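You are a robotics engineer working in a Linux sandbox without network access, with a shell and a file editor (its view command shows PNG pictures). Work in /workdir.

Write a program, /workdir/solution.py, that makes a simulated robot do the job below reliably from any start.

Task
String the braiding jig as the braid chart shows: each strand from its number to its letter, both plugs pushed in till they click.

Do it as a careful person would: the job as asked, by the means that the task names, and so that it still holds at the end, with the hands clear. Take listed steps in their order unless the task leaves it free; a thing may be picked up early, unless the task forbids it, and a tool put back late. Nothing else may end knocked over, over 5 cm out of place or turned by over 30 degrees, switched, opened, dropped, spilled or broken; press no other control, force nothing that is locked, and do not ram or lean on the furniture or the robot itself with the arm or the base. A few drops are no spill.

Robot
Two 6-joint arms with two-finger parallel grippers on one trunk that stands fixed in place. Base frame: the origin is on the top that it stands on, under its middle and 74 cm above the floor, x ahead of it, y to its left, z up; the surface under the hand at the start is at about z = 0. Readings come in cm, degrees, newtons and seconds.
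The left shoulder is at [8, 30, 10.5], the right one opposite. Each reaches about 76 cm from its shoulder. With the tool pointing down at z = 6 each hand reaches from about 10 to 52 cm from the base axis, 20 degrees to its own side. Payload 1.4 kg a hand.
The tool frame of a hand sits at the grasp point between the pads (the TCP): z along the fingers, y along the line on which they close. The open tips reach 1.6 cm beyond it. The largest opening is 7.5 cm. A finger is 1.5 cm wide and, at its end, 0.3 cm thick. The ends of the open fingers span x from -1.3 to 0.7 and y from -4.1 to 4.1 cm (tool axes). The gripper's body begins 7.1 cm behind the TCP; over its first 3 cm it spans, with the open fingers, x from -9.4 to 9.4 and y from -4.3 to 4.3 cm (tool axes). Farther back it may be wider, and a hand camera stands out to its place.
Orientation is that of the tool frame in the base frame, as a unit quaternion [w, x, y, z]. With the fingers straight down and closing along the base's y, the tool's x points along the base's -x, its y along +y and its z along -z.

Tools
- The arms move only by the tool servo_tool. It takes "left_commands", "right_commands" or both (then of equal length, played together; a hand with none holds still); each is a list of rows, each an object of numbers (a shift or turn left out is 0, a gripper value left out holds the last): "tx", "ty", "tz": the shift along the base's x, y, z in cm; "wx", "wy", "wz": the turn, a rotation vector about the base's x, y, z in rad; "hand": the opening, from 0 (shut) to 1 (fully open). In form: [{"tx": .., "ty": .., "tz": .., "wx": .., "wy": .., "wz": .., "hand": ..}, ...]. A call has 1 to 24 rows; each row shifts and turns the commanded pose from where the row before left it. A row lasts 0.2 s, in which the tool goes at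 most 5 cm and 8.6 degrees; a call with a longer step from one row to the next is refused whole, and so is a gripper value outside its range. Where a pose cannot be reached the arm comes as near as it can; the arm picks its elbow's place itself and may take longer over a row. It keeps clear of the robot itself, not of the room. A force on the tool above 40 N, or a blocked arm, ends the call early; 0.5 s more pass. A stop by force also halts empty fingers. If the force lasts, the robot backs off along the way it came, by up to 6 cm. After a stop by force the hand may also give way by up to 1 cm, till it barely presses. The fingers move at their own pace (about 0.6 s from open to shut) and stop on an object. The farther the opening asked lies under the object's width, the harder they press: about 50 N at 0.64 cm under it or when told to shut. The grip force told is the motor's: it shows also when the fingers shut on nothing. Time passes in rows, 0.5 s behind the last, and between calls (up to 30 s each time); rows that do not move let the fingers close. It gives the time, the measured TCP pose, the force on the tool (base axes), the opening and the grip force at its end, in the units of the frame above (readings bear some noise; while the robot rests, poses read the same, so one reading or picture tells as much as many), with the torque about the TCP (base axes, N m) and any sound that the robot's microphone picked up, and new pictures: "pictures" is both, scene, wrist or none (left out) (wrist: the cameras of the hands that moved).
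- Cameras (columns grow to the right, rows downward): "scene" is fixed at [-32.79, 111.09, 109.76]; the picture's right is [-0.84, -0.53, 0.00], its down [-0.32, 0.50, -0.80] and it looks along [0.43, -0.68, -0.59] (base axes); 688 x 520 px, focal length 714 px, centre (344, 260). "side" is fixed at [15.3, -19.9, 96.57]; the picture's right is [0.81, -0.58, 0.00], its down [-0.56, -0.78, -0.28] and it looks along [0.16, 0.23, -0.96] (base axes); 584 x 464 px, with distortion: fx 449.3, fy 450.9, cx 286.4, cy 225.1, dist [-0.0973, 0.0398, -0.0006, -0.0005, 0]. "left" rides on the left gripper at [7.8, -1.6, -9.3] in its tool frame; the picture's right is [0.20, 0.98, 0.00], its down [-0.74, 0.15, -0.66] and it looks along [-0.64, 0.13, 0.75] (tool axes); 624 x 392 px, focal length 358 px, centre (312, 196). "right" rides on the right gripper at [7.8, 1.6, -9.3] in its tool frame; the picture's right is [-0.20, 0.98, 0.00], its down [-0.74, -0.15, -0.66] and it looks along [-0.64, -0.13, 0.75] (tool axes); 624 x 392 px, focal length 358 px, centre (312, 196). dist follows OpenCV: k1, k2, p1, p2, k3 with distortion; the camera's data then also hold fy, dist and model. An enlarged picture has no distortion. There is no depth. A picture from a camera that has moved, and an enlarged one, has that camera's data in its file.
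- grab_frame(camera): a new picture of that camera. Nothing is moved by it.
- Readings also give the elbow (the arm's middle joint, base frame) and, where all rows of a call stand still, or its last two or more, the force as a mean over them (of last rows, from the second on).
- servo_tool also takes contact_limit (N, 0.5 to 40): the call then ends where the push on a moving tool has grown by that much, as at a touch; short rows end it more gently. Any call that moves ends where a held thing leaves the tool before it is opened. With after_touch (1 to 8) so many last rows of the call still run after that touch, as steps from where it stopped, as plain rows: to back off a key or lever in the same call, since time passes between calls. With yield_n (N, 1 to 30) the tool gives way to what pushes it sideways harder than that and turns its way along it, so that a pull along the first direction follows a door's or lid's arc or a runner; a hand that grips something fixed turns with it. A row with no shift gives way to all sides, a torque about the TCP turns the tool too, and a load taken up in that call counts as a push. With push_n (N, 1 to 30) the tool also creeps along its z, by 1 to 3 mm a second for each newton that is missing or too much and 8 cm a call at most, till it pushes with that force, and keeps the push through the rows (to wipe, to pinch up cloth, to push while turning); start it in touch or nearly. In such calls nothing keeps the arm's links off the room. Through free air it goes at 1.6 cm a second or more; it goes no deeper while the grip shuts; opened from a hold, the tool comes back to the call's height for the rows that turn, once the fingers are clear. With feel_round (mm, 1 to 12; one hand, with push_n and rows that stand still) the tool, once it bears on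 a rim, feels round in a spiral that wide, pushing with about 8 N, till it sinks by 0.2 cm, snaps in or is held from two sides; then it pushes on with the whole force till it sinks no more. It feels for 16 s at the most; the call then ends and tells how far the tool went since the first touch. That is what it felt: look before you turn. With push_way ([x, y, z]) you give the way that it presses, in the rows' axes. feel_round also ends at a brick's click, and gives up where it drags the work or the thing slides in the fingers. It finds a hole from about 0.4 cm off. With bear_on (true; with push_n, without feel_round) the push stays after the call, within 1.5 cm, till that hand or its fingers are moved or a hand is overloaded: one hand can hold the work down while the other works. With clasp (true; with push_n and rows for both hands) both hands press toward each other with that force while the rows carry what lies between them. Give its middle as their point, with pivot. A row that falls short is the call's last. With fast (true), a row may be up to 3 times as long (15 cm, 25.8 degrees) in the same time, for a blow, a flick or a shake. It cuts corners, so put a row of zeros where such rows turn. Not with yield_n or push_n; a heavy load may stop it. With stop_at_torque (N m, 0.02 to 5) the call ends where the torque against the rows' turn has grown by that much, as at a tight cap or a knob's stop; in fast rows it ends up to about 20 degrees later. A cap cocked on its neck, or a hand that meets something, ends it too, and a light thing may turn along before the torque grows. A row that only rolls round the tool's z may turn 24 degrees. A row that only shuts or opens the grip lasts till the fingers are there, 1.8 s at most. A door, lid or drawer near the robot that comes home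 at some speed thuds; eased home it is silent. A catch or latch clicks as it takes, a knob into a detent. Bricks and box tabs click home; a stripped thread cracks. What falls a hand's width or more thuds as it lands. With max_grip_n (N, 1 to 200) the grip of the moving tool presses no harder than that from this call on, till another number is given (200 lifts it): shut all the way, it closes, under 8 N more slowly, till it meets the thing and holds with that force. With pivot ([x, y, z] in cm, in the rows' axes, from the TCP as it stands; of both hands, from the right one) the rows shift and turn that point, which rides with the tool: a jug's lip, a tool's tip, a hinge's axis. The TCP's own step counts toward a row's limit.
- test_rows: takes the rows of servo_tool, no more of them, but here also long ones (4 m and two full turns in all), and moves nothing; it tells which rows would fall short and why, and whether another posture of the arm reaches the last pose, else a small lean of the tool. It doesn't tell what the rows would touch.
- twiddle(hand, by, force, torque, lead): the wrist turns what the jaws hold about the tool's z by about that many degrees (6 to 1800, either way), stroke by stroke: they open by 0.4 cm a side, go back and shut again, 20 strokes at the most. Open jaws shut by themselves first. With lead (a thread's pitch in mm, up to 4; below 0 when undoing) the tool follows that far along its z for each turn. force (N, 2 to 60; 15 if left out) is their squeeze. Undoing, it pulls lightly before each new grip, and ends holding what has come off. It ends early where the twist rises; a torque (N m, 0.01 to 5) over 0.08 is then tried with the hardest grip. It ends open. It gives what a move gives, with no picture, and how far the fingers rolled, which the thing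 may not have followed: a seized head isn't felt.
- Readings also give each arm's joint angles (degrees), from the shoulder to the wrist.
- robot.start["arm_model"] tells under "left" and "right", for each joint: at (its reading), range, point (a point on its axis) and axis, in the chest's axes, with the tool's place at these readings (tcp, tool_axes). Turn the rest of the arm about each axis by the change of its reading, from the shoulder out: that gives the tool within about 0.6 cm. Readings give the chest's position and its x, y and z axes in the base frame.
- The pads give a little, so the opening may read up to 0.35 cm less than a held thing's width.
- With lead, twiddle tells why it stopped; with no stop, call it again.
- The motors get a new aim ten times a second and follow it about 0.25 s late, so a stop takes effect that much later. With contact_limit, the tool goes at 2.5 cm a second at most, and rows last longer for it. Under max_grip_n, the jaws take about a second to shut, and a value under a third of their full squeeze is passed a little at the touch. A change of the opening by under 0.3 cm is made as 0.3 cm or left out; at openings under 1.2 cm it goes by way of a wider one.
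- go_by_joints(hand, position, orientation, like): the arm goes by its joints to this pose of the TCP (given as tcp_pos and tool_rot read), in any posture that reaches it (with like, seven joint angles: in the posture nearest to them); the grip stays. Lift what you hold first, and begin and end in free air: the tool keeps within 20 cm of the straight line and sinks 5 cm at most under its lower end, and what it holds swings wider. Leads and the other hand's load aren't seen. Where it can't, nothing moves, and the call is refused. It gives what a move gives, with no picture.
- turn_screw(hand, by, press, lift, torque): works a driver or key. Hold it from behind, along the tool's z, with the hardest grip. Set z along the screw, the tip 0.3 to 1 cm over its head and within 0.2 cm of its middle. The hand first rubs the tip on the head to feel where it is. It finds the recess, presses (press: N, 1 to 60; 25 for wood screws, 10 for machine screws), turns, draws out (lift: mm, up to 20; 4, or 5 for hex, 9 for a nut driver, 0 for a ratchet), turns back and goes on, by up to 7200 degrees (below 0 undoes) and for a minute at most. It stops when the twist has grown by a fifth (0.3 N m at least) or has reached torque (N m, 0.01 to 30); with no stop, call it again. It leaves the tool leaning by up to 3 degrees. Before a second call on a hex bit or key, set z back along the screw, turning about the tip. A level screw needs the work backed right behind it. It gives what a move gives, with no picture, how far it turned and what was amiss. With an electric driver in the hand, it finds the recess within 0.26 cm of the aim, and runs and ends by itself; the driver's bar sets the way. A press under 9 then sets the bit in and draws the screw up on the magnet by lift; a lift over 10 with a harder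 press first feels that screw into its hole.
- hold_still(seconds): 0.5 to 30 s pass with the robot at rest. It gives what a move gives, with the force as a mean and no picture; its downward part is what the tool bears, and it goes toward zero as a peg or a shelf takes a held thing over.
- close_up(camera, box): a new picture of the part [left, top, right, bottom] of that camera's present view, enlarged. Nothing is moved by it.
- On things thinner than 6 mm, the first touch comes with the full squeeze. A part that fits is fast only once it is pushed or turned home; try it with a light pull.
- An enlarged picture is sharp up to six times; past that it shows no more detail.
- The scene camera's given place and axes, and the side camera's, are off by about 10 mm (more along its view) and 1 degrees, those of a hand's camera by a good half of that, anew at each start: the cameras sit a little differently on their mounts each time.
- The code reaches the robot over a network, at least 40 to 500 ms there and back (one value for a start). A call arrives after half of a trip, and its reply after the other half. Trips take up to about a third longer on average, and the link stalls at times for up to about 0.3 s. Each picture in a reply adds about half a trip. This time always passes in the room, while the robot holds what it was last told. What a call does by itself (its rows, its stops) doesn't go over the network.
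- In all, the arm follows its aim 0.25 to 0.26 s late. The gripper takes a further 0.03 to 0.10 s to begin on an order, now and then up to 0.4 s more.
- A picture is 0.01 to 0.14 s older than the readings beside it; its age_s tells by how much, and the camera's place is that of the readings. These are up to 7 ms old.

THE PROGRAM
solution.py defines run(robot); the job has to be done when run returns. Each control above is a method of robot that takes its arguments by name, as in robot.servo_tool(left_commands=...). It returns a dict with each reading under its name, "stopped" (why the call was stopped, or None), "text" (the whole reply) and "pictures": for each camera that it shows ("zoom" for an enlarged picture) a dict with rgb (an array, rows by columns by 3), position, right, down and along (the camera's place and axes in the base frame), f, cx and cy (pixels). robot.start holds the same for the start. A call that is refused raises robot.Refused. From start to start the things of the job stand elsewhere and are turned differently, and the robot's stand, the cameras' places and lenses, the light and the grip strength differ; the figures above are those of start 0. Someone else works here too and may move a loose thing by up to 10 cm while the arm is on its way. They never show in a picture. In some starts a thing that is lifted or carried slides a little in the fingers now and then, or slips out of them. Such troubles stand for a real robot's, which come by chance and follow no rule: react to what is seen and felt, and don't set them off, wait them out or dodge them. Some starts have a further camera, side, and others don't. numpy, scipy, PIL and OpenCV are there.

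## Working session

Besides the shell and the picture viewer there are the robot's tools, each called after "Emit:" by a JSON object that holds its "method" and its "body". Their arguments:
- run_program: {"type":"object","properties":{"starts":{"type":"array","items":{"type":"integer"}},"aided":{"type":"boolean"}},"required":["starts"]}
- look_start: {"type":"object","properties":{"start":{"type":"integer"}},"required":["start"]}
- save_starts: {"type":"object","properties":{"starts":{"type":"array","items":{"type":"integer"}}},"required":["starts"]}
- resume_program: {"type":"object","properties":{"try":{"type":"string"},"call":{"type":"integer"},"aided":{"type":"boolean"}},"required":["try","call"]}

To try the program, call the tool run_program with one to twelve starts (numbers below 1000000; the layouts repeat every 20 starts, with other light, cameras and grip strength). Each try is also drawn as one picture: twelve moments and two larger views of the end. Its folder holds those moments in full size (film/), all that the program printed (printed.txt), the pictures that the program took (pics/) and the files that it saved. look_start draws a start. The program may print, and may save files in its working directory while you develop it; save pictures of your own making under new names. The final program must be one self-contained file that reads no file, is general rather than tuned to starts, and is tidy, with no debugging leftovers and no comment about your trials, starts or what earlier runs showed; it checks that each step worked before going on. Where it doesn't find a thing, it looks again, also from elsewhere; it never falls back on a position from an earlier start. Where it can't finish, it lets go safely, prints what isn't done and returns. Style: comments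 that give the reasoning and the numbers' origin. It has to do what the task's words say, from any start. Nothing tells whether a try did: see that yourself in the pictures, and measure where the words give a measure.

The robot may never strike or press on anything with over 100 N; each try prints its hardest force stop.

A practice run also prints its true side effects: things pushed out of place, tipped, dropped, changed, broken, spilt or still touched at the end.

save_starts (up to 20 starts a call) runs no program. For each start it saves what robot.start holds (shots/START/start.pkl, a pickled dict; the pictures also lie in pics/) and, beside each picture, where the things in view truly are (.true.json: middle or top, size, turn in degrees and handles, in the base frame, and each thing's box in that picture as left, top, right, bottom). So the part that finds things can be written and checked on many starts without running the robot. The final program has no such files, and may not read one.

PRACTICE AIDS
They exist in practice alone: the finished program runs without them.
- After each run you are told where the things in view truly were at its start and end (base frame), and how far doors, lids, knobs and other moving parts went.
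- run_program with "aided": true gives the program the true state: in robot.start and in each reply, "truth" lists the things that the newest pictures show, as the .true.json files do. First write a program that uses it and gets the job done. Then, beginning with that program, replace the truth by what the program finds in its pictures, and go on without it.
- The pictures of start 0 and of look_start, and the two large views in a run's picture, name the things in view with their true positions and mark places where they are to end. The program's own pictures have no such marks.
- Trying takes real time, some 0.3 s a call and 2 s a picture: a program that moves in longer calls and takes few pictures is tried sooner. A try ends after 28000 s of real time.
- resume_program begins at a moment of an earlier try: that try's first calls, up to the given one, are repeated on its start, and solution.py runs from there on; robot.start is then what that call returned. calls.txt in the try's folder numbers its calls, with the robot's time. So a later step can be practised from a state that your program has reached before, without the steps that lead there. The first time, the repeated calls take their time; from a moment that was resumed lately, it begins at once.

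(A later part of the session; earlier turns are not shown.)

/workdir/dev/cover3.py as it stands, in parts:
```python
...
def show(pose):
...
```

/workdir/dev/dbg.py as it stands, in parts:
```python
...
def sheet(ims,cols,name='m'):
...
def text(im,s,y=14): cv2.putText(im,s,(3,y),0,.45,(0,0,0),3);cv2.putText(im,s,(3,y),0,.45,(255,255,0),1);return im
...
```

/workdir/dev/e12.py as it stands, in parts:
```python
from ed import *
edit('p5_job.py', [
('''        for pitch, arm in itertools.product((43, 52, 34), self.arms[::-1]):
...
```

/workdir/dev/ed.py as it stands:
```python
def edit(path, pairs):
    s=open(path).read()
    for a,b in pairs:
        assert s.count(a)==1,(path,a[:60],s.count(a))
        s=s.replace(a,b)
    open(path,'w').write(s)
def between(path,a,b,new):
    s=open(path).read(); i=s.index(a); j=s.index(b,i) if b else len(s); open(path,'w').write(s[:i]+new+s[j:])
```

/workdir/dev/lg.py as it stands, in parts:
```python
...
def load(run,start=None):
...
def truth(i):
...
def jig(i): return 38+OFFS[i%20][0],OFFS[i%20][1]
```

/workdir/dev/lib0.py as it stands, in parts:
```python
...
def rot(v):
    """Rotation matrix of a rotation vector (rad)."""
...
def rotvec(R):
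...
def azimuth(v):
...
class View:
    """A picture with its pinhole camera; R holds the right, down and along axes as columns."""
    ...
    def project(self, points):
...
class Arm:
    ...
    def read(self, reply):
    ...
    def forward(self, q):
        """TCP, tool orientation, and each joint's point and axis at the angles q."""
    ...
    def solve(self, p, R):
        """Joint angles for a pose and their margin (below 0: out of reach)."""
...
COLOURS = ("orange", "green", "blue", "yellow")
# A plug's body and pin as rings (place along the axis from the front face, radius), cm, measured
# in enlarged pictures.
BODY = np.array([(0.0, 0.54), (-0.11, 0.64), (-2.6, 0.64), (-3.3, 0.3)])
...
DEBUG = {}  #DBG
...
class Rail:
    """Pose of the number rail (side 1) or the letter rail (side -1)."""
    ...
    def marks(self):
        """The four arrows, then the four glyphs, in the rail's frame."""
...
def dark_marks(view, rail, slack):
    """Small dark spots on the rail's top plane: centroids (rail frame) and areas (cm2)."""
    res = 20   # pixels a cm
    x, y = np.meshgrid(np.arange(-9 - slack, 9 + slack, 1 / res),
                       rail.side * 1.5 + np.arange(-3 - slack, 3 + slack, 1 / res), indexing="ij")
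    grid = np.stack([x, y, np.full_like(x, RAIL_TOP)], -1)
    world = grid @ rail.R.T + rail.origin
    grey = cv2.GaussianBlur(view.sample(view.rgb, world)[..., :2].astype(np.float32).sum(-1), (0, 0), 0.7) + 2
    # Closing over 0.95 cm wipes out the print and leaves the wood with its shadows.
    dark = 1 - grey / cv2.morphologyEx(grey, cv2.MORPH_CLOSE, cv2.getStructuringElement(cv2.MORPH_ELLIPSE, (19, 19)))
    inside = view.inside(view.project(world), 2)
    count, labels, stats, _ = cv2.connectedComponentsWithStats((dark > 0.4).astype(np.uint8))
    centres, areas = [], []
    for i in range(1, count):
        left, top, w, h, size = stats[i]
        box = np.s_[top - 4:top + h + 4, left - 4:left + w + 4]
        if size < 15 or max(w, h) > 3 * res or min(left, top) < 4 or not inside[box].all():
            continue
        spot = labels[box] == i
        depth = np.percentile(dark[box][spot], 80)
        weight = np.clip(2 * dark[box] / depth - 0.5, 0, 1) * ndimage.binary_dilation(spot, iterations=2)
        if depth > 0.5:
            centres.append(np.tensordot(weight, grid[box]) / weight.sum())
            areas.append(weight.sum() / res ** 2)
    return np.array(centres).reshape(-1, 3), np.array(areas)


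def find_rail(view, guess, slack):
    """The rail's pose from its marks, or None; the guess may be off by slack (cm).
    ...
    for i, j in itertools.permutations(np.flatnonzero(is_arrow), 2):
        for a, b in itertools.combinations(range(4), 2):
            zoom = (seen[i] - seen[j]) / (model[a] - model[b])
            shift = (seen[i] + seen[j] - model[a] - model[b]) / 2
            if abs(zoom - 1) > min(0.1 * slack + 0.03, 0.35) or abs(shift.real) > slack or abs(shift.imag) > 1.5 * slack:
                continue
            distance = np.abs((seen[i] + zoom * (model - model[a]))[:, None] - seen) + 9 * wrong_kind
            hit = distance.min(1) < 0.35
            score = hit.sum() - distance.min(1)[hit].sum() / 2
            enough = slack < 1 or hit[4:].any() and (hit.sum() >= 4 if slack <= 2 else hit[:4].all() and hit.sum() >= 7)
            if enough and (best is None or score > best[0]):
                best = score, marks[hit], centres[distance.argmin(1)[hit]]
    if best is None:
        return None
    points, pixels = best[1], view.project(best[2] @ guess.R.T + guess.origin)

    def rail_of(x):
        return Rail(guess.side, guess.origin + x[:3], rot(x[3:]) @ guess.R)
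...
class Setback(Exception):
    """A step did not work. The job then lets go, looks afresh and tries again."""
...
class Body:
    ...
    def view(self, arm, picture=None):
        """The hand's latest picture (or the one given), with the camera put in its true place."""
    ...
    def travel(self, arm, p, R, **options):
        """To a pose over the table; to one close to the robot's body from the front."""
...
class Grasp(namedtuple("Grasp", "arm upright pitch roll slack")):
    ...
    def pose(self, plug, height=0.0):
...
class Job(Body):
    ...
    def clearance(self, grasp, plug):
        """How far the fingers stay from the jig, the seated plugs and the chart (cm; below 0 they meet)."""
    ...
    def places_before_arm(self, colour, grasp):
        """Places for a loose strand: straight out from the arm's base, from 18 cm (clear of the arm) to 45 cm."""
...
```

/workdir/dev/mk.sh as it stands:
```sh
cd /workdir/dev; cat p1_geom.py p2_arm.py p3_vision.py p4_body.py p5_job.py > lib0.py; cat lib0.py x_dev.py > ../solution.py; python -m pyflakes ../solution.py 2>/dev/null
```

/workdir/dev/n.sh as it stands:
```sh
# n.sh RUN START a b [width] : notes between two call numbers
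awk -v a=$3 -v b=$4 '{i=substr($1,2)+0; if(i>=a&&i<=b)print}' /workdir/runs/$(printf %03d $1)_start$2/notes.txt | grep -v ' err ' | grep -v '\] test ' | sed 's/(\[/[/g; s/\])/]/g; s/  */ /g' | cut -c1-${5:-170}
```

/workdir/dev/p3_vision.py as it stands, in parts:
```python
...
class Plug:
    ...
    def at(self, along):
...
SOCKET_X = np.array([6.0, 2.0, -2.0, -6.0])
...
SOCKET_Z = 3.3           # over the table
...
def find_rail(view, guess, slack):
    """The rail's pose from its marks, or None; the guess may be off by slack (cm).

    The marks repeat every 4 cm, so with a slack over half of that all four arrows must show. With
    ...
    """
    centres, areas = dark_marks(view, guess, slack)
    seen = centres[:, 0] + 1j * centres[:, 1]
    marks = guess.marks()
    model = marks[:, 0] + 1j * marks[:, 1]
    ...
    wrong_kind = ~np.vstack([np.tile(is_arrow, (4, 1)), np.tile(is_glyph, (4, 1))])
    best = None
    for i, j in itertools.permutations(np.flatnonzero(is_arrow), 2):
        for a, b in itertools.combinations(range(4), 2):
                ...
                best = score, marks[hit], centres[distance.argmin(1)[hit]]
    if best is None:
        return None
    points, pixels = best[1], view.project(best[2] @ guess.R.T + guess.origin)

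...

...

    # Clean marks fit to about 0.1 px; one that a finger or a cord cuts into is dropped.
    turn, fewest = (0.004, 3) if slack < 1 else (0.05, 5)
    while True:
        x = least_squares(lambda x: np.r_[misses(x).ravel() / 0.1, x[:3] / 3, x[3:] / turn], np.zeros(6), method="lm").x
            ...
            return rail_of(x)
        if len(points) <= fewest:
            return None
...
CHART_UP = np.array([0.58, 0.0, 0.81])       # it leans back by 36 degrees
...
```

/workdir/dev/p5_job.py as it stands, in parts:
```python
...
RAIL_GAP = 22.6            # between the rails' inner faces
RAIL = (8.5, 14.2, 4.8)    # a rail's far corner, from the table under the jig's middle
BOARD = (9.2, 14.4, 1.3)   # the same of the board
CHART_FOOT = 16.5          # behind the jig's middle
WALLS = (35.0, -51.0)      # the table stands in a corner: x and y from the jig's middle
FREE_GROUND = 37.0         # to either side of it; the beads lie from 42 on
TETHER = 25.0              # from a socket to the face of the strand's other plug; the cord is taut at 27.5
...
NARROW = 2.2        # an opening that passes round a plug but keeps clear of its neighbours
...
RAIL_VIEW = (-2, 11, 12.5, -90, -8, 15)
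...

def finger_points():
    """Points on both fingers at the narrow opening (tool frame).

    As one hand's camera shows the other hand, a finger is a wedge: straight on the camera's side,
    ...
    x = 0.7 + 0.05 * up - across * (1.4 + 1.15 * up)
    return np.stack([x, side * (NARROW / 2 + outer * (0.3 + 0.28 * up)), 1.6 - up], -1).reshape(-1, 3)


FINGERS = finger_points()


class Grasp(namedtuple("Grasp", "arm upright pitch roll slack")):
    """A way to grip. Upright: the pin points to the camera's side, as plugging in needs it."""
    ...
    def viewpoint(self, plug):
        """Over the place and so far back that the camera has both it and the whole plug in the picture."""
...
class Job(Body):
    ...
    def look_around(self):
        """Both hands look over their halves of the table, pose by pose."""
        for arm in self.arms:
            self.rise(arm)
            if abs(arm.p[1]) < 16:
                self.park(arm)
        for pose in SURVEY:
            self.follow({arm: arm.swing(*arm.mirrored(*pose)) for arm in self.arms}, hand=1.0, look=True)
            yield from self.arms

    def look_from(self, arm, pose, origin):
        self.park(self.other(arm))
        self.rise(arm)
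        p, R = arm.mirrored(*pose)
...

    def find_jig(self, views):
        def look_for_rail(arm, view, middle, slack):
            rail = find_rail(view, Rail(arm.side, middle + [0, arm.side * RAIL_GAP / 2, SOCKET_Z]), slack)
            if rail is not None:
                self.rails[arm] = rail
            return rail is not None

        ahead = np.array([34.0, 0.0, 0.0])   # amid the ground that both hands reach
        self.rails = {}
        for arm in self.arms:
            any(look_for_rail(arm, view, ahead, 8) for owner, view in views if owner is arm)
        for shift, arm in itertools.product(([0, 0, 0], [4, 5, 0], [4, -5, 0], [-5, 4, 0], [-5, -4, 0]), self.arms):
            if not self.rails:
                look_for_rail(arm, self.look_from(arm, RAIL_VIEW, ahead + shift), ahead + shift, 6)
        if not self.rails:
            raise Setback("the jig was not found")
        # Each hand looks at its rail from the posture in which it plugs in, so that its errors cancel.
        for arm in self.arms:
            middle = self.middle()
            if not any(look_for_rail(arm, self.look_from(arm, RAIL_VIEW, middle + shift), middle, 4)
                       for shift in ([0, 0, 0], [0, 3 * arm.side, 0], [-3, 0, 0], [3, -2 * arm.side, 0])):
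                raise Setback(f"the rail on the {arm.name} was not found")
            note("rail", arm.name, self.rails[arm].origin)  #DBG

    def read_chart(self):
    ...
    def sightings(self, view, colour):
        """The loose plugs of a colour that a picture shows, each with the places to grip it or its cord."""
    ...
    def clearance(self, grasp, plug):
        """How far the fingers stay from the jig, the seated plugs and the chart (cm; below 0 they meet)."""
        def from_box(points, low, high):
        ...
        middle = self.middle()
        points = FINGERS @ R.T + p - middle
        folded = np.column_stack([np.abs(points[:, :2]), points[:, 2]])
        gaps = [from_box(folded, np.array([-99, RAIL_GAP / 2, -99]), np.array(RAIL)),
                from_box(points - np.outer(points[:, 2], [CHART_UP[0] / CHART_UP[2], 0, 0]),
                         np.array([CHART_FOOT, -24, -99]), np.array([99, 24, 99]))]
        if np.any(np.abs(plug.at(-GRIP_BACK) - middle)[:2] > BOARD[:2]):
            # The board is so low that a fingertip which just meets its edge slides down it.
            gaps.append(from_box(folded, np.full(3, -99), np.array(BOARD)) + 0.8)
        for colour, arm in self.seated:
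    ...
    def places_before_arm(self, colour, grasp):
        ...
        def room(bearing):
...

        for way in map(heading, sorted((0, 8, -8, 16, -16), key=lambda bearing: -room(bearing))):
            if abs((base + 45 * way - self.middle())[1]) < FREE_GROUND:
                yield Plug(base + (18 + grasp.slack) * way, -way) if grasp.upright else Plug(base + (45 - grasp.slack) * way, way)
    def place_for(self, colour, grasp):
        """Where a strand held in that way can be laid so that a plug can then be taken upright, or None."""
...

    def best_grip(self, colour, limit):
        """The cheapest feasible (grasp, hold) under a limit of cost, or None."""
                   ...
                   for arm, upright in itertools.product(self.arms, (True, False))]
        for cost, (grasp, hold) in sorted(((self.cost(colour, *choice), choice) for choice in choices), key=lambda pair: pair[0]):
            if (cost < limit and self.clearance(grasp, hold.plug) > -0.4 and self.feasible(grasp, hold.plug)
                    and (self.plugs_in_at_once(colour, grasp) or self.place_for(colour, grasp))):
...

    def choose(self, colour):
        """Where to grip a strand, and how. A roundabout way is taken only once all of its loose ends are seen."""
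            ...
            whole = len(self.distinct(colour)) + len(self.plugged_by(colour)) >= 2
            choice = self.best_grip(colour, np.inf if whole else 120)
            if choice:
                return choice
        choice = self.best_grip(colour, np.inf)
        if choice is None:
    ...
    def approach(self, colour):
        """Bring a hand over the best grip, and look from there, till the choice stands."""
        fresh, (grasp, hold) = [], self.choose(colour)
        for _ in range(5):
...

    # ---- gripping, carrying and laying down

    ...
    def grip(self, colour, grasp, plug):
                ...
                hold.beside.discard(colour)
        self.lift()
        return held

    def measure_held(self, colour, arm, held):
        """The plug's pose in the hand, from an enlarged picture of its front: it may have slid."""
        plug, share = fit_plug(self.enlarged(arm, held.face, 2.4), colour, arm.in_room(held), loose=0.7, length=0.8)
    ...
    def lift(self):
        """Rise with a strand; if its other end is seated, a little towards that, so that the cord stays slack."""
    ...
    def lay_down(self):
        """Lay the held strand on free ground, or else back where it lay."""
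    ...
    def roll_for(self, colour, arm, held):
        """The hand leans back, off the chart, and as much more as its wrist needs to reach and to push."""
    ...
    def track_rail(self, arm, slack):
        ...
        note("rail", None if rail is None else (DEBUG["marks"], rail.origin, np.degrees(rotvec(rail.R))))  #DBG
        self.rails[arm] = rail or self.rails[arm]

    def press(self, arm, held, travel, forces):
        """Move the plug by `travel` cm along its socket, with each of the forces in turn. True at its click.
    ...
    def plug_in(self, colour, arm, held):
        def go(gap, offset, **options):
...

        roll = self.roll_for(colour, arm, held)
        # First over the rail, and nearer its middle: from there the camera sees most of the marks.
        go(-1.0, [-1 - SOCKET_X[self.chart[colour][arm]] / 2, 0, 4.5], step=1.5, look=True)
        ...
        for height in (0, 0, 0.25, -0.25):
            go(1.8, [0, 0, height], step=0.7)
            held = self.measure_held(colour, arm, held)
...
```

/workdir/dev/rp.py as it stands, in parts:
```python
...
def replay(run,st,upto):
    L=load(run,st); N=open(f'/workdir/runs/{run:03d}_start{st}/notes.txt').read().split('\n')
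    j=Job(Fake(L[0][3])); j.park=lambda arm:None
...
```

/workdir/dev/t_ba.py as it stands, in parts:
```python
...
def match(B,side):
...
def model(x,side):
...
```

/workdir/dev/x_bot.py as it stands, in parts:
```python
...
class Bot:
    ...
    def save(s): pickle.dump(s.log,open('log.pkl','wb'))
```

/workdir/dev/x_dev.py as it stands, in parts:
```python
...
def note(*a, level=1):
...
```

Emit:
{"method": "resume_program", "body": {"try": "022_start39", "call": 217, "aided": true}}

```text
start 39: the program ran to its end; ended at 349 s after 3 calls; force stops 0; side effects: strand orange a is still touched; picture: runs/023_start39/film.png
truly, at the start (base frame, cm): orange strand middle [33.1, 12.1, 0.4]; orange cord plug middle [20.5, 11.7, 0.7], turned -91.0 degrees; orange cord plug middle [45.7, 11.3, 0.7], turned -91.0 degrees; green strand middle [34.9, -29.5, 0.4]; green cord plug middle [22.6, -26.9, 0.7], turned -99.0 degrees; green cord plug middle [47.4, -31.0, 0.7], turned -99.0 degrees; blue strand middle [29.4, 21.8, 0.4]; blue cord plug middle [18.0, 16.4, 0.7], turned -67.0 degrees; blue cord plug middle [41.1, 26.3, 0.7], turned -67.0 degrees; yellow strand middle [22.0, -22.9, 0.4]; yellow cord plug middle [10.8, -17.2, 0.7], turned -114.0 degrees; yellow cord plug middle [33.7, -27.5, 0.7], turned -114.0 degrees; round bead middle [32.5, 38.5, 0.9], turned -73.0 degrees; hex bead middle [39.5, 45.5, 0.8], turned -39.0 degrees; hex bead middle [25.5, 38.5, 0.8], turned -5.0 degrees; braid chart middle [59.4, -3.8, 13.3], turned -91.0 degrees
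truly, at the end (base frame, cm): orange strand middle [38.3, 29.9, 1.0]; orange cord plug middle [50.8, 30.2, 2.4], turned 87.0 degrees; orange cord plug middle [25.8, 30.4, 0.7], turned 90.0 degrees; green strand middle [34.9, -29.5, 0.4]; green cord plug middle [22.6, -26.9, 0.7], turned -99.0 degrees; green cord plug middle [47.4, -31.0, 0.7], turned -99.0 degrees; blue strand middle [30.5, -5.0, 2.4]; blue cord plug middle [30.5, 5.4, 3.3], turned -179.0 degrees; blue cord plug middle [26.5, -14.4, 3.3], turned 180.0 degrees; yellow strand middle [31.8, -3.8, 2.6]; yellow cord plug middle [34.5, -14.3, 3.3], turned 0.0 degrees; yellow cord plug middle [26.5, 5.4, 3.3], turned 0.0 degrees; round bead middle [32.5, 38.5, 0.9], turned -73.0 degrees; hex bead middle [25.5, 38.5, 0.8], turned -5.0 degrees; bead leaflet middle [60.0, 57.2, 13.3], turned -89.0 degrees; braid chart middle [59.4, -3.8, 13.3], turned -91.0 degrees
```

```bash
cd /workdir/runs/023_start39; python - <<'EOF'
from PIL import Image
a=Image.open('z.png'); b=Image.open('l.png'); print(a.size)
o=Image.new('RGB',(a.width+b.width,max(a.height,b.height))); o.paste(a,(0,0)); o.paste(b,(a.width,0)); o.save('/workdir/tmp/m.png')
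EOF
cd /workdir/dev; sh mk.sh; python - <<'EOF'
import lg
for t in lg.truth(19):
    if 'chart' in t['name'] or 'leaflet' in t['name']: print(t)
EOF
```

```text
(688, 520)
```

View /workdir/tmp/m.png

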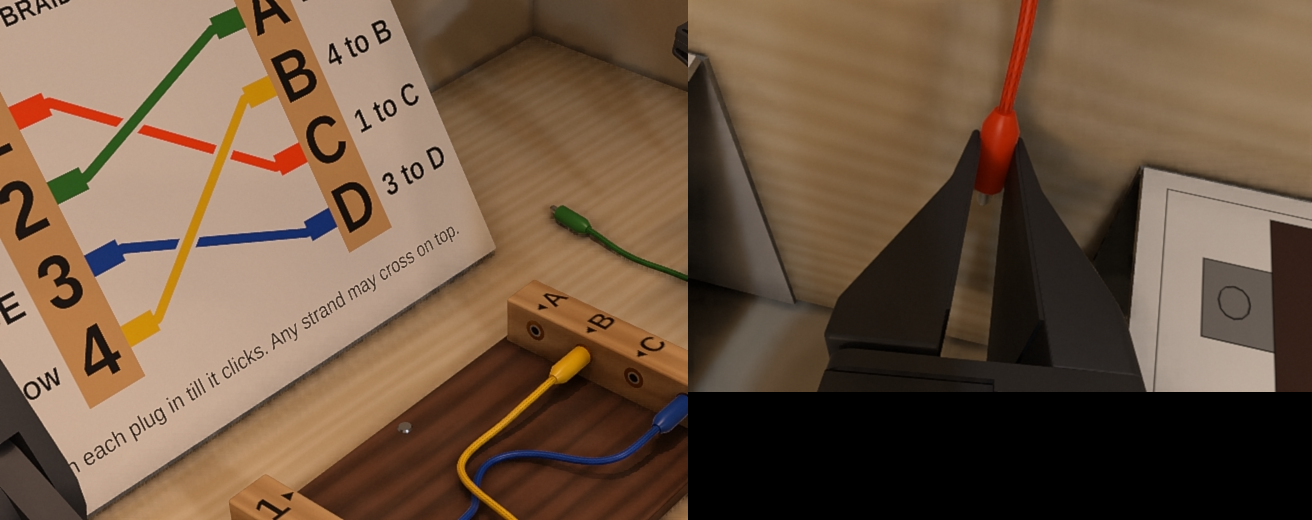

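```bash
cd /workdir/dev; python - <<'EOF'
import lg,numpy as np
for i in range(20):
    x,y=lg.jig(i)
    for t in lg.truth(i):
        if 'chart' in t['name'] or 'leaflet' in t['name']: print(i,t['name'],np.array(t['centre'])-[x,y,0],t.get('size'),t.get('yaw'),t.get('tilt'))
import pickle
L=pickle.load(open('/workdir/runs/023_start39/log.pkl','rb')) if False else None
for run,st in [(20,s) for s in (8,12,14,3,18,5)]+[(19,0),(19,10)]:
    x,y=lg.jig(st); done=set()
    for e in lg.load(run,st):
        for t in e[3].get('truth',[]) or []:
            if ('chart' in t['name'] or 'leaflet' in t['name']) and t['name'] not in done:
                done.add(t['name']); print(st,t['name'],np.array(t['centre'])-[x,y,0],t.get('size'),t.get('yaw'),t.get('tilt'))
EOF
```

```text
5 braid chart [25.9  0.5 13.3] [42.0, 19.3, 26.5] -90.0 0
10 braid chart [26.5 -0.6 13.3] [42.0, 19.3, 26.5] -89.0 0
11 braid chart [25.8  2.2 13.3] [42.0, 19.3, 26.5] -89.0 0
11 bead leaflet [25.9 61.5 13.3] [42.0, 19.3, 26.5] -90.0 0
8 braid chart [26.2  0.8 13.3] [42.0, 19.3, 26.5] -91.0 0
12 braid chart [25.9  0.5 13.3] [42.0, 19.3, 26.5] -90.0 0
14 braid chart [26.1  1.  13.3] [42.0, 19.3, 26.5] -90.0 0
3 braid chart [26.5  0.3 13.3] [42.0, 19.3, 26.5] -90.0 0
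18 braid chart [26.2  0.  13.3] [42.0, 19.3, 26.5] -91.0 0
5 braid chart [25.9  0.5 13.3] [42.0, 19.3, 26.5] -90.0 0
0 braid chart [26.5 -1.4 13.3] [42.0, 19.3, 26.5] -89.0 0
10 braid chart [26.5 -0.6 13.3] [42.0, 19.3, 26.5] -89.0 0
```

```bash
cd /workdir/dev; cp lib0.py lib_prev.py; cat > e14.py <<'EOF'
from ed import *
edit('p3_vision.py', [
('''        weight = np.clip(2 * dark[box] / depth - 0.5, 0, 1) * ndimage.binary_dilation(spot, iterations=2)
        if depth > 0.5:
''','''        halo = ndimage.binary_dilation(spot, iterations=2)
        weight = np.clip(2 * dark[box] / depth - 0.5, 0, 1) * halo
        # Print has light wood all round it; a nook of the dark board between the rail and a plug has not.
        if depth > 0.5 and grey[box][ndimage.binary_dilation(halo) & ~halo].min() > 1.5 * np.percentile(grey[box][spot], 20):
'''),
('''            score = hit.sum() - distance.min(1)[hit].sum() / 2
''','''            score = hit.sum() - distance.min(1)[hit].sum() / 2 - 0.3 * abs(shift) / slack
'''),
])
EOF
python e14.py; sh mk.sh; cat > mk_rail.py <<'EOF'
# data set of all rail trackings
from rp import *
import glob
D=[]
for d in sorted(glob.glob('/workdir/runs/02[012]*_start*')+glob.glob('/workdir/runs/019*_start*')):
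    run,st=d.split('/')[-1].split('_start'); run=int(run)
    N=open(d+'/notes.txt').read().split('\n')
    ev=[]
    for l in N:
        m=re.match(r'\[(\d+)\] rail (.*)',l)
        if m: ev.append((int(m[1]),m[2]))
    last={}; items=[]
    gen=replay(run,st,[i for i,_ in ev])
    prev=None
    for (i,s),(j,e) in zip(ev,gen):
        name=list(e[3]['pictures'])[0]; arm=j.arms[name=='right']
        nums=np.array(re.findall(r'-?\d+\.?\d*',s),float)
        if s.startswith(('left','right')):
            g=Rail(arm.side,nums+[1,-1,0.5]); slack=4; last[name]=Rail(arm.side,nums)
        else:
            g=last[name]; slack=1.8 if arm.p[2]>6.5 else 0.8
            if s!='None': last[name]=Rail(arm.side,nums[1:4],rot(np.radians(nums[4:7])))
        v=j.view(arm)
        D.append((run,st,i,dict(rgb=v.rgb,position=v.pos,right=v.R[:,0],down=v.R[:,1],along=v.R[:,2],f=v.f,cx=v.centre[0]+.5,cy=v.centre[1]+.5),(g.side,g.origin,g.R),slack))
pickle.dump(D,open('rail.pkl','wb')); print(len(D))
EOF
python mk_rail.py; cat > t_rail3.py <<'EOF'
import pickle,numpy as np,lib0,lib_prev,collections
np.set_printoptions(precision=2,suppress=True)
C=collections.Counter()
for run,st,i,pic,g,slack in pickle.load(open('rail.pkl','rb')):
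    if (run,st)==(22,'31') and i>283: continue
    out=[]
    for m in (lib_prev,lib0):
        r=m.find_rail(m.View(pic),m.Rail(*g),slack); out.append((m.DEBUG['marks'],r.origin-g[1]) if r else (0,np.full(3,np.nan)))
    C[slack,out[1][0]-out[0][0]]+=1
    if not np.linalg.norm(out[0][1]-out[1][1])<0.12: print(run,st,i,slack,out)
print(sorted(C.items()))
EOF
python t_rail3.py
```

```text
545
19 0 223 1.8 [(0, array([nan, nan, nan])), (0, array([nan, nan, nan]))]
19 0 227 0.8 [(0, array([nan, nan, nan])), (0, array([nan, nan, nan]))]
19 12 1061 0.8 [(0, array([nan, nan, nan])), (0, array([nan, nan, nan]))]
20 18 91 1.8 [(0, array([nan, nan, nan])), (0, array([nan, nan, nan]))]
20 5 205 1.8 [(0, array([nan, nan, nan])), (0, array([nan, nan, nan]))]
21 21 209 1.8 [(0, array([nan, nan, nan])), (0, array([nan, nan, nan]))]
21 24 210 0.8 [(0, array([nan, nan, nan])), (0, array([nan, nan, nan]))]
21 26 157 0.8 [(0, array([nan, nan, nan])), (0, array([nan, nan, nan]))]
22 31 283 0.8 [(2, array([-0.59,  1.08, -0.16])), (2, array([0.29, 0.1 , 0.24]))]
22 35 37 1.8 [(0, array([nan, nan, nan])), (0, array([nan, nan, nan]))]
22 35 41 0.8 [(0, array([nan, nan, nan])), (0, array([nan, nan, nan]))]
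22 39 246 0.8 [(0, array([nan, nan, nan])), (0, array([nan, nan, nan]))]
[((0.8, 0), 209), ((1.8, 0), 254), ((4, 0), 52)]
```

```bash
cd /workdir/dev; cat > t_rail4.py <<'EOF'
from dbg import *
import sys
want={(19,'0',223),(20,'18',91),(20,'5',205),(21,'21',209),(21,'24',210),(21,'26',157),(22,'35',37),(22,'35',41),(22,'39',246)}
ims=[]
for run,st,i,pic,g,slack in pickle.load(open('rail.pkl','rb')):
    if (run,st,i) not in want: continue
    v=View(pic); g=Rail(*g); c,a=dark_marks(v,g,slack); im=v.rgb.copy()
    for p in v.project(g.marks()@g.R.T+g.origin): cv2.drawMarker(im,tuple(p.astype(int).tolist()),(0,255,255),0,8)
    for p,ar in zip(v.project(c@g.R.T+g.origin),a): cv2.circle(im,tuple(p.astype(int).tolist()),4,(255,0,255),-1); cv2.putText(im,'%.2f'%ar,tuple((p+[6,12]).astype(int).tolist()),0,.5,(255,0,255),1)
    ims.append(text(cv2.resize(im[:220],(468,165)),f'{run} {st} {i} {slack}',160))
sheet(ims,3)
EOF
python t_rail4.py
```

```text
(no output)
```

View /workdir/tmp/m.png

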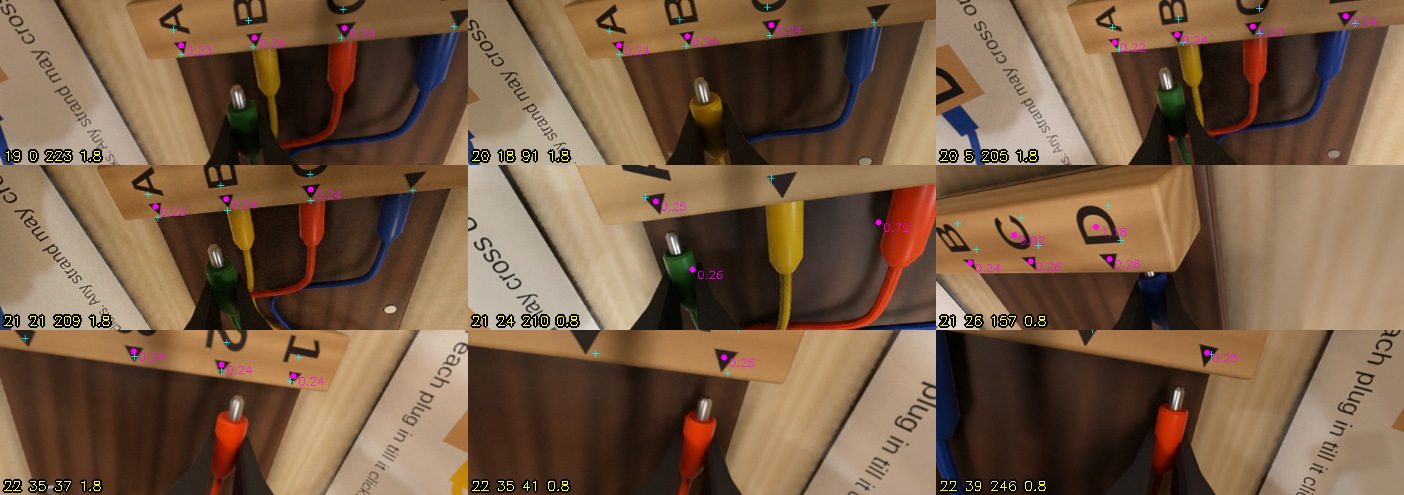

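```bash
cd /workdir/dev; sh n.sh 21 26 146 164 130; grep -n 'def find_rail' -A32 p3_vision.py | head -5
```

```text
[147] hover 1.8 0.99 [0.97 0.36 2.08] [1. 0. 0.01] [18.86 -2.18 0.98]
[148] touch False [ 1.36 -0.03 1.19] [ 1. -0.01 0. ] [-0.19 -0.02 1.18] [ 0.6 -0.2 5. ]
[149] width 1.17
[150] held 0.99 [ 1.24 -0.05 1.09] [ 1. -0.01 0.03] 1.25 1.05
[153] rail (8, [38.65, -7.26, 2.84], [-5.77, 3.69, 2.86])
[156] held 0.97 [1.12 0. 1.09] [ 1. -0.01 0.04] 1.12 1.05
[157] rail None
[158] gap 0.1 [0.07 0.47 0.01]
[159] push 6 [ 0.49 -0.63 0.24] [ 0.88 -1.15 -0.3 ] [0.96, 7.65, -0.8] None
[160] push 12 [ 0.65 -0.94 0.35] [-0.02 -1.1 -0.34] [-1.51, 11.83, -3.05] None
[161] push 16 [ 0.68 -1.51 0.45] [-0.71 0.37 -0.28] [-0.53, 14.58, -3.3] snap
303:def find_rail(view, guess, slack):
304-    """The rail's pose from its marks, or None; the guess may be off by slack (cm).
305-
306-    The marks repeat every 4 cm, so with a slack over half of that all four arrows must show. With
307-    a slack under 1 cm the guess keeps its turn, and two arrows are enough.
```

```bash
cd /workdir/dev; cat > e15.py <<'EOF'
from ed import *
between('p3_vision.py','''    The marks repeat every 4 cm, so with''','''    """
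    centres, areas = dark_marks(view, guess, slack)''','''    The marks repeat every 4 cm, so with a slack over half of that all four arrows must show. With
    a slack under 1.5 cm the guess keeps its turn, and one arrow is enough.
''')
between('p3_vision.py','''    best = None
    for i, j in itertools.permutations(np.flatnonzero(is_arrow), 2):''','''    if best is None:
        return None
    points, pixels = best[1]''','''    needed, turn = (1, 0.004) if slack < 1.5 else (3, 0.05) if slack <= 2 else (7, 0.05)
    arrows, best = np.flatnonzero(is_arrow), None
    for i, j, (a, b) in itertools.product(arrows, arrows, itertools.permutations(range(4), 2)):
        # Suppose that spots i and j are the arrows a and b: as complex numbers, their ratio is scale and turn.
        zoom, shift = 1 if i == j else (seen[i] - seen[j]) / (model[a] - model[b]), seen[i] - model[a]
        if abs(zoom - 1) > min(0.1 * slack + 0.03, 0.35) or abs(shift.real) > slack or abs(shift.imag) > 1.5 * slack:
            continue
        distance = np.abs((seen[i] + zoom * (model - model[a]))[:, None] - seen) + 9 * wrong_kind
        hit = distance.min(1) < 0.35
        score = hit.sum() - distance.min(1)[hit].sum() / 2 - 0.3 * abs(shift) / slack
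        if hit.sum() >= needed and (slack <= 2 or hit[:4].all()) and (best is None or score > best[0]):
            best = score, marks[hit], centres[distance.argmin(1)[hit]]
''')
edit('p3_vision.py',[('''    turn, fewest = (0.004, 3) if slack < 1 else (0.05, 5)
''',''),('if len(points) <= fewest:','if len(points) <= needed - 2 * (slack > 2):')])
EOF
python e15.py; sh mk.sh; sed -i 's/r=m.find_rail(m.View(pic),m.Rail(\*g),slack)/r=m.find_rail(m.View(pic),m.Rail(*g),1.2 if m is lib0 and slack<1 else slack)/' t_rail3.py; python t_rail3.py; sed -n '/^def find_rail/,/^# ---/p' p3_vision.py
```

```text
19 0 223 1.8 [(0, array([nan, nan, nan])), (3, array([-0.08, -0.39, -0.06]))]
19 0 227 0.8 [(0, array([nan, nan, nan])), (1, array([ 0.05, -0.38,  0.07]))]
19 12 1061 0.8 [(0, array([nan, nan, nan])), (3, array([0.04, 0.56, 1.11]))]
20 18 91 1.8 [(0, array([nan, nan, nan])), (3, array([-0.06, -0.38, -0.18]))]
20 5 205 1.8 [(0, array([nan, nan, nan])), (4, array([ 0.39, -0.28, -0.29]))]
21 21 209 1.8 [(0, array([nan, nan, nan])), (3, array([ 0.03, -0.43, -0.24]))]
21 24 210 0.8 [(0, array([nan, nan, nan])), (1, array([-0.27,  0.18, -0.1 ]))]
21 26 157 0.8 [(0, array([nan, nan, nan])), (5, array([0.53, 0.59, 0.23]))]
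22 31 283 0.8 [(2, array([-0.59,  1.08, -0.16])), (2, array([0.29, 0.1 , 0.24]))]
22 35 37 1.8 [(0, array([nan, nan, nan])), (3, array([ 0.01,  0.21, -0.05]))]
22 35 41 0.8 [(0, array([nan, nan, nan])), (1, array([-0.19,  0.39, -0.19]))]
22 39 246 0.8 [(0, array([nan, nan, nan])), (1, array([-0.13, -0.02, -0.09]))]
[((0.8, 0), 203), ((0.8, 1), 4), ((0.8, 3), 1), ((0.8, 5), 1), ((1.8, 0), 249), ((1.8, 3), 4), ((1.8, 4), 1), ((4, 0), 52)]
def find_rail(view, guess, slack):
    """The rail's pose from its marks, or None; the guess may be off by slack (cm).

    The marks repeat every 4 cm, so with a slack over half of that all four arrows must show. With
    a slack under 1.5 cm the guess keeps its turn, and one arrow is enough.
    """
    centres, areas = dark_marks(view, guess, slack)
    seen = centres[:, 0] + 1j * centres[:, 1]
    marks = guess.marks()
    model = marks[:, 0] + 1j * marks[:, 1]
    is_arrow, is_glyph = (areas > 0.1) & (areas < 0.42), (areas > 0.5) & (areas < 1.7)
    wrong_kind = ~np.vstack([np.tile(is_arrow, (4, 1)), np.tile(is_glyph, (4, 1))])
    needed, turn = (1, 0.004) if slack < 1.5 else (3, 0.05) if slack <= 2 else (7, 0.05)
    arrows, best = np.flatnonzero(is_arrow), None
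    for i, j, (a, b) in itertools.product(arrows, arrows, itertools.permutations(range(4), 2)):
        # Suppose that spots i and j are the arrows a and b: as complex numbers, their ratio is scale and turn.
        zoom, shift = 1 if i == j else (seen[i] - seen[j]) / (model[a] - model[b]), seen[i] - model[a]
        if abs(zoom - 1) > min(0.1 * slack + 0.03, 0.35) or abs(shift.real) > slack or abs(shift.imag) > 1.5 * slack:
            continue
        distance = np.abs((seen[i] + zoom * (model - model[a]))[:, None] - seen) + 9 * wrong_kind
        hit = distance.min(1) < 0.35
        score = hit.sum() - distance.min(1)[hit].sum() / 2 - 0.3 * abs(shift) / slack
        if hit.sum() >= needed and (slack <= 2 or hit[:4].all()) and (best is None or score > best[0]):
            best = score, marks[hit], centres[distance.argmin(1)[hit]]
    if best is None:
        return None
    points, pixels = best[1], view.project(best[2] @ guess.R.T + guess.origin)

    def rail_of(x):
        return Rail(guess.side, guess.origin + x[:3], rot(x[3:]) @ guess.R)

    def misses(x):
        rail = rail_of(x)
        return view.project(points @ rail.R.T + rail.origin) - pixels

    # Clean marks fit to about 0.1 px; one that a finger or a cord cuts into is dropped.
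    while True:
        x = least_squares(lambda x: np.r_[misses(x).ravel() / 0.1, x[:3] / 3, x[3:] / turn], np.zeros(6), method="lm").x
        miss = np.linalg.norm(misses(x), axis=1)
        if miss.max() < 0.4:
            DEBUG.update(marks=len(points), miss=miss.max())  #DBG
            return rail_of(x)
        if len(points) <= needed - 2 * (slack > 2):
            return None
        points, pixels = np.delete(points, miss.argmax(), 0), np.delete(pixels, miss.argmax(), 0)


# ---------------------------------------------------------------- the hand's camera
```

```bash
cd /workdir/dev; cat > e16.py <<'EOF'
from ed import *
edit('p3_vision.py',[('''    needed, turn = (1, 0.004) if slack < 1.5 else (3, 0.05) if slack <= 2 else (7, 0.05)
''','''    # Marks that must match, marks that must then fit closely, and how far the guess's turn may be off (rad).
    needed, fewest, turn = (1, 1, 0.004) if slack < 1.5 else (3, 3, 0.05) if slack <= 2 else (7, 5, 0.05)
'''),('if len(points) <= needed - 2 * (slack > 2):','if len(points) <= fewest:')])
edit('p5_job.py',[
('''CHART_FOOT = 16.5          # behind the jig's middle
''','''CHART_FOOT = 16.5          # behind the jig's middle
CARDS = ((-23, 25), (40, 84))   # the chart and the bead leaflet lean in one plane: their spans in y
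'''),
('''def finger_points():
    """Points on both fingers at the narrow opening (tool frame).
''','''def hand_points():
    """Points on both fingers at the narrow opening, and on the gripper's body (tool frame).
'''),
('''    return np.stack([x, side * (NARROW / 2 + outer * (0.3 + 0.28 * up)), 1.6 - up], -1).reshape(-1, 3)


FINGERS = finger_points()
''','''    fingers = np.stack([x, side * (NARROW / 2 + outer * (0.3 + 0.28 * up)), 1.6 - up], -1).reshape(-1, 3)
    body = itertools.product(np.linspace(-10, 10, 9), (-5, 0, 5), (-7.1, -10.1))   # as given, and 0.6 cm more
    return np.vstack([fingers, list(body)])


HAND = hand_points()
'''),
('''        """How far the fingers stay from the jig, the seated plugs and the chart (cm; below 0 they meet)."""''',
 '''        """How far the hand stays from the jig, the seated plugs and the cards (cm; below 0 they meet)."""'''),
('points = FINGERS @ R.T + p - middle','points = HAND @ R.T + p - middle'),
('''        gaps = [from_box(folded, np.array([-99, RAIL_GAP / 2, -99]), np.array(RAIL)),
                from_box(points - np.outer(points[:, 2], [CHART_UP[0] / CHART_UP[2], 0, 0]),
                         np.array([CHART_FOOT, -24, -99]), np.array([99, 24, 99]))]
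''','''        sheared = points - np.outer(points[:, 2], [CHART_UP[0] / CHART_UP[2], 0, 0])   # the cards then stand upright
        gaps = [from_box(folded, [-RAIL[0], RAIL_GAP / 2, -99], RAIL),
                *(from_box(sheared, [CHART_FOOT, right, -99], [99, left, 99]) for right, left in CARDS)]
'''),
('gaps.append(from_box(folded, np.full(3, -99), np.array(BOARD)) + 0.8)','gaps.append(from_box(folded, [-99] * 3, BOARD) + 0.8)'),
('''        for way in map(heading, sorted((0, 8, -8, 16, -16), key=lambda bearing: -room(bearing))):
''','''        for way in map(heading, sorted(range(-18, 19, 3), key=lambda bearing: abs(bearing) / 20 - room(bearing))):
'''),
('''        # Each hand looks at its rail from the posture in which it plugs in, so that its errors cancel.
        for arm in self.arms:
            middle = self.middle()
            if not any(look_for_rail(arm, self.look_from(arm, RAIL_VIEW, middle + shift), middle, 4)
                       for shift in ([0, 0, 0], [0, 3 * arm.side, 0], [-3, 0, 0], [3, -2 * arm.side, 0])):
                raise Setback(f"the rail on the {arm.name} was not found")
            note("rail", arm.name, self.rails[arm].origin)  #DBG
''','''        for arm in self.arms:
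            self.measure_rail(arm)

    def measure_rail(self, arm):
        """A hand looks at its rail from the posture in which it plugs in, so that its errors cancel."""
        middle = self.middle()
        if not any(self.spot_rail(arm, self.look_from(arm, RAIL_VIEW, middle + shift), middle, 4)
                   for shift in ([0, 0, 0], [0, 3 * arm.side, 0], [-3, 0, 0], [3, -2 * arm.side, 0])):
            raise Setback(f"the rail on the {arm.name} was not found")
        note("rail", arm.name, self.rails[arm].origin)  #DBG
'''),
('''    def find_jig(self, views):
        def look_for_rail(arm, view, middle, slack):
            rail = find_rail(view, Rail(arm.side, middle + [0, arm.side * RAIL_GAP / 2, SOCKET_Z]), slack)
            if rail is not None:
                self.rails[arm] = rail
            return rail is not None

''','''    def spot_rail(self, arm, view, middle, slack):
        rail = find_rail(view, Rail(arm.side, middle + [0, arm.side * RAIL_GAP / 2, SOCKET_Z]), slack)
        if rail is not None:
            self.rails[arm] = rail
        return rail is not None

    def find_jig(self, views):
'''),
('any(look_for_rail(arm, view, ahead, 8)','any(self.spot_rail(arm, view, ahead, 8)'),
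('look_for_rail(arm, self.look_from(arm, RAIL_VIEW, ahead + shift)','self.spot_rail(arm, self.look_from(arm, RAIL_VIEW, ahead + shift)'),
('''        self.rails[arm] = rail or self.rails[arm]
''','''        self.rails[arm] = rail or self.rails[arm]
        return rail is not None
'''),
('''    def best_grip(self, colour, limit):''','''    def best_grip(self, colour, limit, bonus):'''),
('''        for cost, (grasp, hold) in sorted(((self.cost(colour, *choice), choice) for choice in choices), key=lambda pair: pair[0]):
''','''        costs = [self.cost(colour, *choice) - bonus(*choice) for choice in choices]
        for cost, (grasp, hold) in sorted(zip(costs, choices), key=lambda pair: pair[0]):
'''),
('''    def choose(self, colour):''','''    def choose(self, colour, bonus=lambda grasp, hold: 0):'''),
('self.best_grip(colour, np.inf if whole else 120)','self.best_grip(colour, np.inf if whole else 120, bonus)'),
('self.best_grip(colour, np.inf)','self.best_grip(colour, np.inf, bonus)'),
])
between('p5_job.py','''        fresh, (grasp, hold) = [], self.choose(colour)''','''    # ---- gripping, carrying''','''        def at_hand(grasp, hold):
            if grasp.arm is not arm or not any(hold is other for seen in fresh for other in seen.holds):
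                return False
            p, R = grasp.viewpoint(hold.plug)
            return np.linalg.norm(p - arm.p) < 7 and np.linalg.norm(rotvec(R @ arm.R.T)) < 0.45

        grasp, hold = self.choose(colour)
        # Each look places a strand a little differently, the two hands' by up to 3 cm. So that the choice
        # does not go to and fro, a grip at hand counts for more with each look, and one given up for less.
        for looks in range(5):
            arm, before = grasp.arm, (colour, hold.plug.face, grasp)
            self.travel(arm, *grasp.viewpoint(hold.plug), hand=1.0, look=True)
            fresh = self.sightings(self.view(arm), colour)
            note("look", [(seen.plug.face - hold.plug.at(hold.slack), round(azimuth(seen.plug.axis) - azimuth(hold.plug.axis))) for seen in fresh])  #DBG
            if any(np.linalg.norm(seen.plug.face - hold.plug.at(hold.slack)) < 7 for seen in fresh):
                self.seen[colour] = fresh + [seen for seen in self.seen[colour] if np.linalg.norm(seen.plug.face - hold.plug.face) > 14]
            else:   # the strand has been moved, so nothing known of it holds
                note("NB gone", colour)  #DBG
                self.seen[colour] = fresh
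                self.tried.append(before)
            grasp, hold = self.choose(colour, lambda *choice: 30 * looks * at_hand(*choice))
            if at_hand(grasp, hold):
                return grasp, hold.plug
            if grasp.kind != before[2].kind:
                self.tried.append(before)
        raise Setback(f"the {colour} plug is never where it was seen")

''')
between('p5_job.py','''        roll = self.roll_for(colour, arm, held)
        # First over''','''            go(1.8, [0, 0, height], step=0.7)''','''        def overview(gap):
            """From over the rail, and nearer its middle, the camera sees most of the marks."""
            go(gap, [-1 - SOCKET_X[self.chart[colour][arm]] / 2, 0, 4.5], step=1.5, look=True)
            return self.track_rail(arm, 1.8)

        roll, tracked = self.roll_for(colour, arm, held), False
        # A socket catches a pin from 0.4 cm off. Heights are the least sure, so later tries vary them.
        for height in (0, 0, 0.25, -0.25):
            if not tracked:
                if height == 0 and self.holding.grasp and False:
                    pass
''')
EOF
python e16.py; sed -n '/    def plug_in/,/    def inspect/p' p5_job.py
```

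```text
    def plug_in(self, colour, arm, held):
        def go(gap, offset, **options):
            p, R = self.aimed(colour, arm, held, roll)
            self.carry(arm, arm.line(p - gap * self.rails[arm].inward + offset, R), **options)

        def overview(gap):
            """From over the rail, and nearer its middle, the camera sees most of the marks."""
            go(gap, [-1 - SOCKET_X[self.chart[colour][arm]] / 2, 0, 4.5], step=1.5, look=True)
            return self.track_rail(arm, 1.8)

        roll, tracked = self.roll_for(colour, arm, held), False
        # A socket catches a pin from 0.4 cm off. Heights are the least sure, so later tries vary them.
        for height in (0, 0, 0.25, -0.25):
            if not tracked:
                if height == 0 and self.holding.grasp and False:
                    pass
            go(1.8, [0, 0, height], step=0.7)
            held = self.measure_held(colour, arm, held)
            go(0.8, [0, 0, height], step=0.4, look=True)
            self.track_rail(arm, 0.8)
            go(0.1, [0, 0, height], step=0.3)
            note(" gap", 0.1, self.rails[arm].R.T @ (arm.in_room(held).at(PIN_LENGTH) - self.socket(colour, arm)))  #DBG
            if self.press(arm, held, 1.0, PUSHES):
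                self.seated.add((colour, arm))
                self.release(arm)
                return
            self.press(arm, held, -2.0, (-1, -4, -8))
            go(2.4, [0, 0, 0], step=0.7)
        raise Setback(f"the {colour} plug did not click")

    def inspect(self, arm):
```

```bash
cd /workdir/dev; cat > e17.py <<'EOF'
from ed import *
edit('p5_job.py',[
('''                if height == 0 and self.holding.grasp and False:
                    pass
''','''                any(overview(gap) for gap in (-1.6, -2.5, -0.5))
                go(2.0, [0, 0, 2.5], step=1.0)
'''),
('''            self.track_rail(arm, 0.8)
''','''            tracked = self.track_rail(arm, 1.2)
'''),
('''        raise Setback(f"the {colour} plug did not click")
''','''        self.lift()
        self.lay_down()
        self.measure_rail(arm)   # afresh, in case the rail is not where it was thought to be
        raise Setback(f"the {colour} plug did not click")
'''),
])
EOF
python e17.py; sh mk.sh; cat t_plan.py | head -30; cat > t_places.py <<'EOF'
from rp import *
for run,st in [(22,39),(22,32),(22,35),(22,31),(21,26),(21,21),(20,0) if False else (19,0)]:
  for j,e in replay(run,st,[14]):
    j.seen={c:[] for c in COLOURS}
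    out=[]
    for arm in j.arms:
        for up,roll,slack in [(True,0,0),(False,0,0),(False,10,0),(False,-10,0),(False,18,0),(False,-18,0),(False,0,4),(False,0,10)]:
            g=Grasp(arm,up,0,roll,slack); lib0.note=lambda *a,**k:0
            p=j.place_for('blue',g)
            out.append('--' if p is None else '%d'%azimuth(p.face-arm.points[0]))
        out.append('|')
    print(st,jig(st),' '.join(out))
EOF
python t_places.py
```

```text
from dbg import *
import sys,time,re
class Fake:
    def __init__(s,st): s.start=st
    def test_rows(s,**k): return {'text':'ok'}
lib0.note=lambda *a,**k: a[0]=='==' and print('  ',*a[1:])
for run,st in [tuple(map(int,x.split(':'))) for x in sys.argv[1:]]:
    L=load(run,st); j=Job(Fake(L[0][3])); j.park=lambda arm:None; P=[]
    for e in L[1:9]:
        for a in j.arms: a.read(e[3])
        j.keep_pictures(e[3]); P+=[(a,j.pictures[a]) for a in j.arms if a.name in e[3].get('pictures',{})]
    V=[j.view(a,p) for a,p in P[:12]]; xc,yc=jig(st)
    j.rails={a:Rail(a.side,[xc,yc+.5+a.side*11.3,3.3]) for a in j.arms}
    j.chart={c:dict(zip(j.arms,k)) for c,k in dict(orange=(0,2),green=(1,0),blue=(2,3),yellow=(3,1)).items()}
    t=time.time(); j.seen={c:[s for v in V for s in j.sightings(v,c)] for c in COLOURS}; t1=time.time()
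    print('##',st,crossings(V),{c[0]:[(*np.round(s.plug.face[:2]).astype(int).tolist(),len(s.holds)) for s in j.distinct(c)] for c in COLOURS})
    for c in COLOURS: j.best_grip(c,np.inf)
print(t1-t,time.time()-t1)
39 (33, -5) 0 -3 0 -- 0 -6 -3 0 | 0 -6 -3 -9 -3 -9 -6 0 |
32 (28, 0) 0 -- -- -- -- -- 0 0 | 0 -- -- -- -- -- -2 0 |
35 (33, 5) 0 8 8 5 12 5 8 0 | 0 0 0 0 3 0 0 0 |
31 (33, 0) 0 2 2 0 5 0 2 0 | 0 0 0 -2 0 -2 0 0 |
26 (38, 5) 0 6 -6 0 8 0 0 0 | 0 0 0 0 0 0 0 0 |
21 (38, -5) 0 0 0 -3 0 -6 0 0 | 0 0 0 -6 0 -9 0 0 |
0 (38, 0) 0 -3 -6 0 5 0 0 0 | 0 0 0 0 0 -2 0 0 |
```

```bash
cd /workdir/dev; cat > t_places2.py <<'EOF'
from rp import *
lib0.note=lambda *a,**k:0
for j,e in replay(22,32,[14]):
    j.seen={c:[] for c in COLOURS}; print(j.middle(),j.arms[1].points[0])
    for arm in j.arms:
      g=Grasp(arm,False,0,0,0)
      for p in j.places_before_arm('blue',g):
        poses=[g.viewpoint(p),g.pose(p,3.5),g.pose(p)]
        print(p.face-j.middle(),round(j.clearance(g,p),1),[(round(arm.solve(*q)[1]),round((arm.forward(arm.solve(*q)[0])[2]-j.middle())[:,0].max(),1)) for q in poses])
EOF
python t_places2.py | head -12; sh n.sh 22 32 1500 1532 | tail -12
```

```text
[27.82 -1.22  0.  ] [  6.   -29.99   6.42]
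[23.18 31.23  0.65] 1.2 [(10, np.float64(26.5)), (7, np.float64(30.0)), (15, np.float64(30.0))]
[23.11 28.88  0.65] -1.6 [(10, np.float64(26.4)), (7, np.float64(29.9)), (15, np.float64(29.9))]
[23.11 33.59  0.65] 1.0 [(10, np.float64(26.4)), (7, np.float64(29.9)), (15, np.float64(29.9))]
[22.93 26.53  0.65] -4.3 [(10, np.float64(26.2)), (7, np.float64(29.7)), (15, np.float64(29.7))]
[22.93 35.94  0.65] -1.8 [(10, np.float64(26.2)), (7, np.float64(29.7)), (15, np.float64(29.7))]
[22.62 24.2   0.65] -7.1 [(10, np.float64(25.9)), (7, np.float64(29.3)), (15, np.float64(29.3))]
[22.19 21.88  0.65] -7.1 [(10, np.float64(25.4)), (7, np.float64(28.8)), (15, np.float64(28.8))]
[21.64 19.59  0.65] -7.1 [(10, np.float64(24.8)), (7, np.float64(28.2)), (15, np.float64(28.2))]
[20.97 17.33  0.65] -6.8 [(10, np.float64(24.1)), (7, np.float64(27.4)), (15, np.float64(27.4))]
[ 23.18 -28.77   0.65] 0.8 [(10, np.float64(26.5)), (7, np.float64(30.0)), (15, np.float64(30.0))]
[ 23.11 -31.12   0.65] 3.0 [(10, np.float64(26.4)), (7, np.float64(29.9)), (15, np.float64(29.9))]
[1500] == green 123 right False 15 0 0 [ 8.88 -30.38 0.61] -22 7.9 
[1502] look [([ 0.59, -0.4 , 0.06], 0)]
[1520] == green 124 right False 15 0 0 [ 9.47 -30.78 0.67] -21 7.3 
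[1522] hover 3.2 1.0 [-2.68 0.27 6.22] [-0.96 -0.02 0.29] [ 39.07 -31.69 -0.68]
[1524] hover 1.8 1.0 [-1.59 0.24 3.15] [-0.97 0. 0.25] [ 39.1 -31.46 -0.35]
[1525] touch True [-1.53 0.1 2.05] [-0.97 0. 0.25] [-0.03 0.09 1.66] [0.2 0.3 1. ]
[1526] touch True [-1.52 0.12 2.04] [-0.97 0. 0.25] [-0.02 0.12 1.65] [-0.8 -0.1 1.1]
[1527] width 1.16
[1530] NB lay green [ 22.96 -29.25 0.65] 0
```

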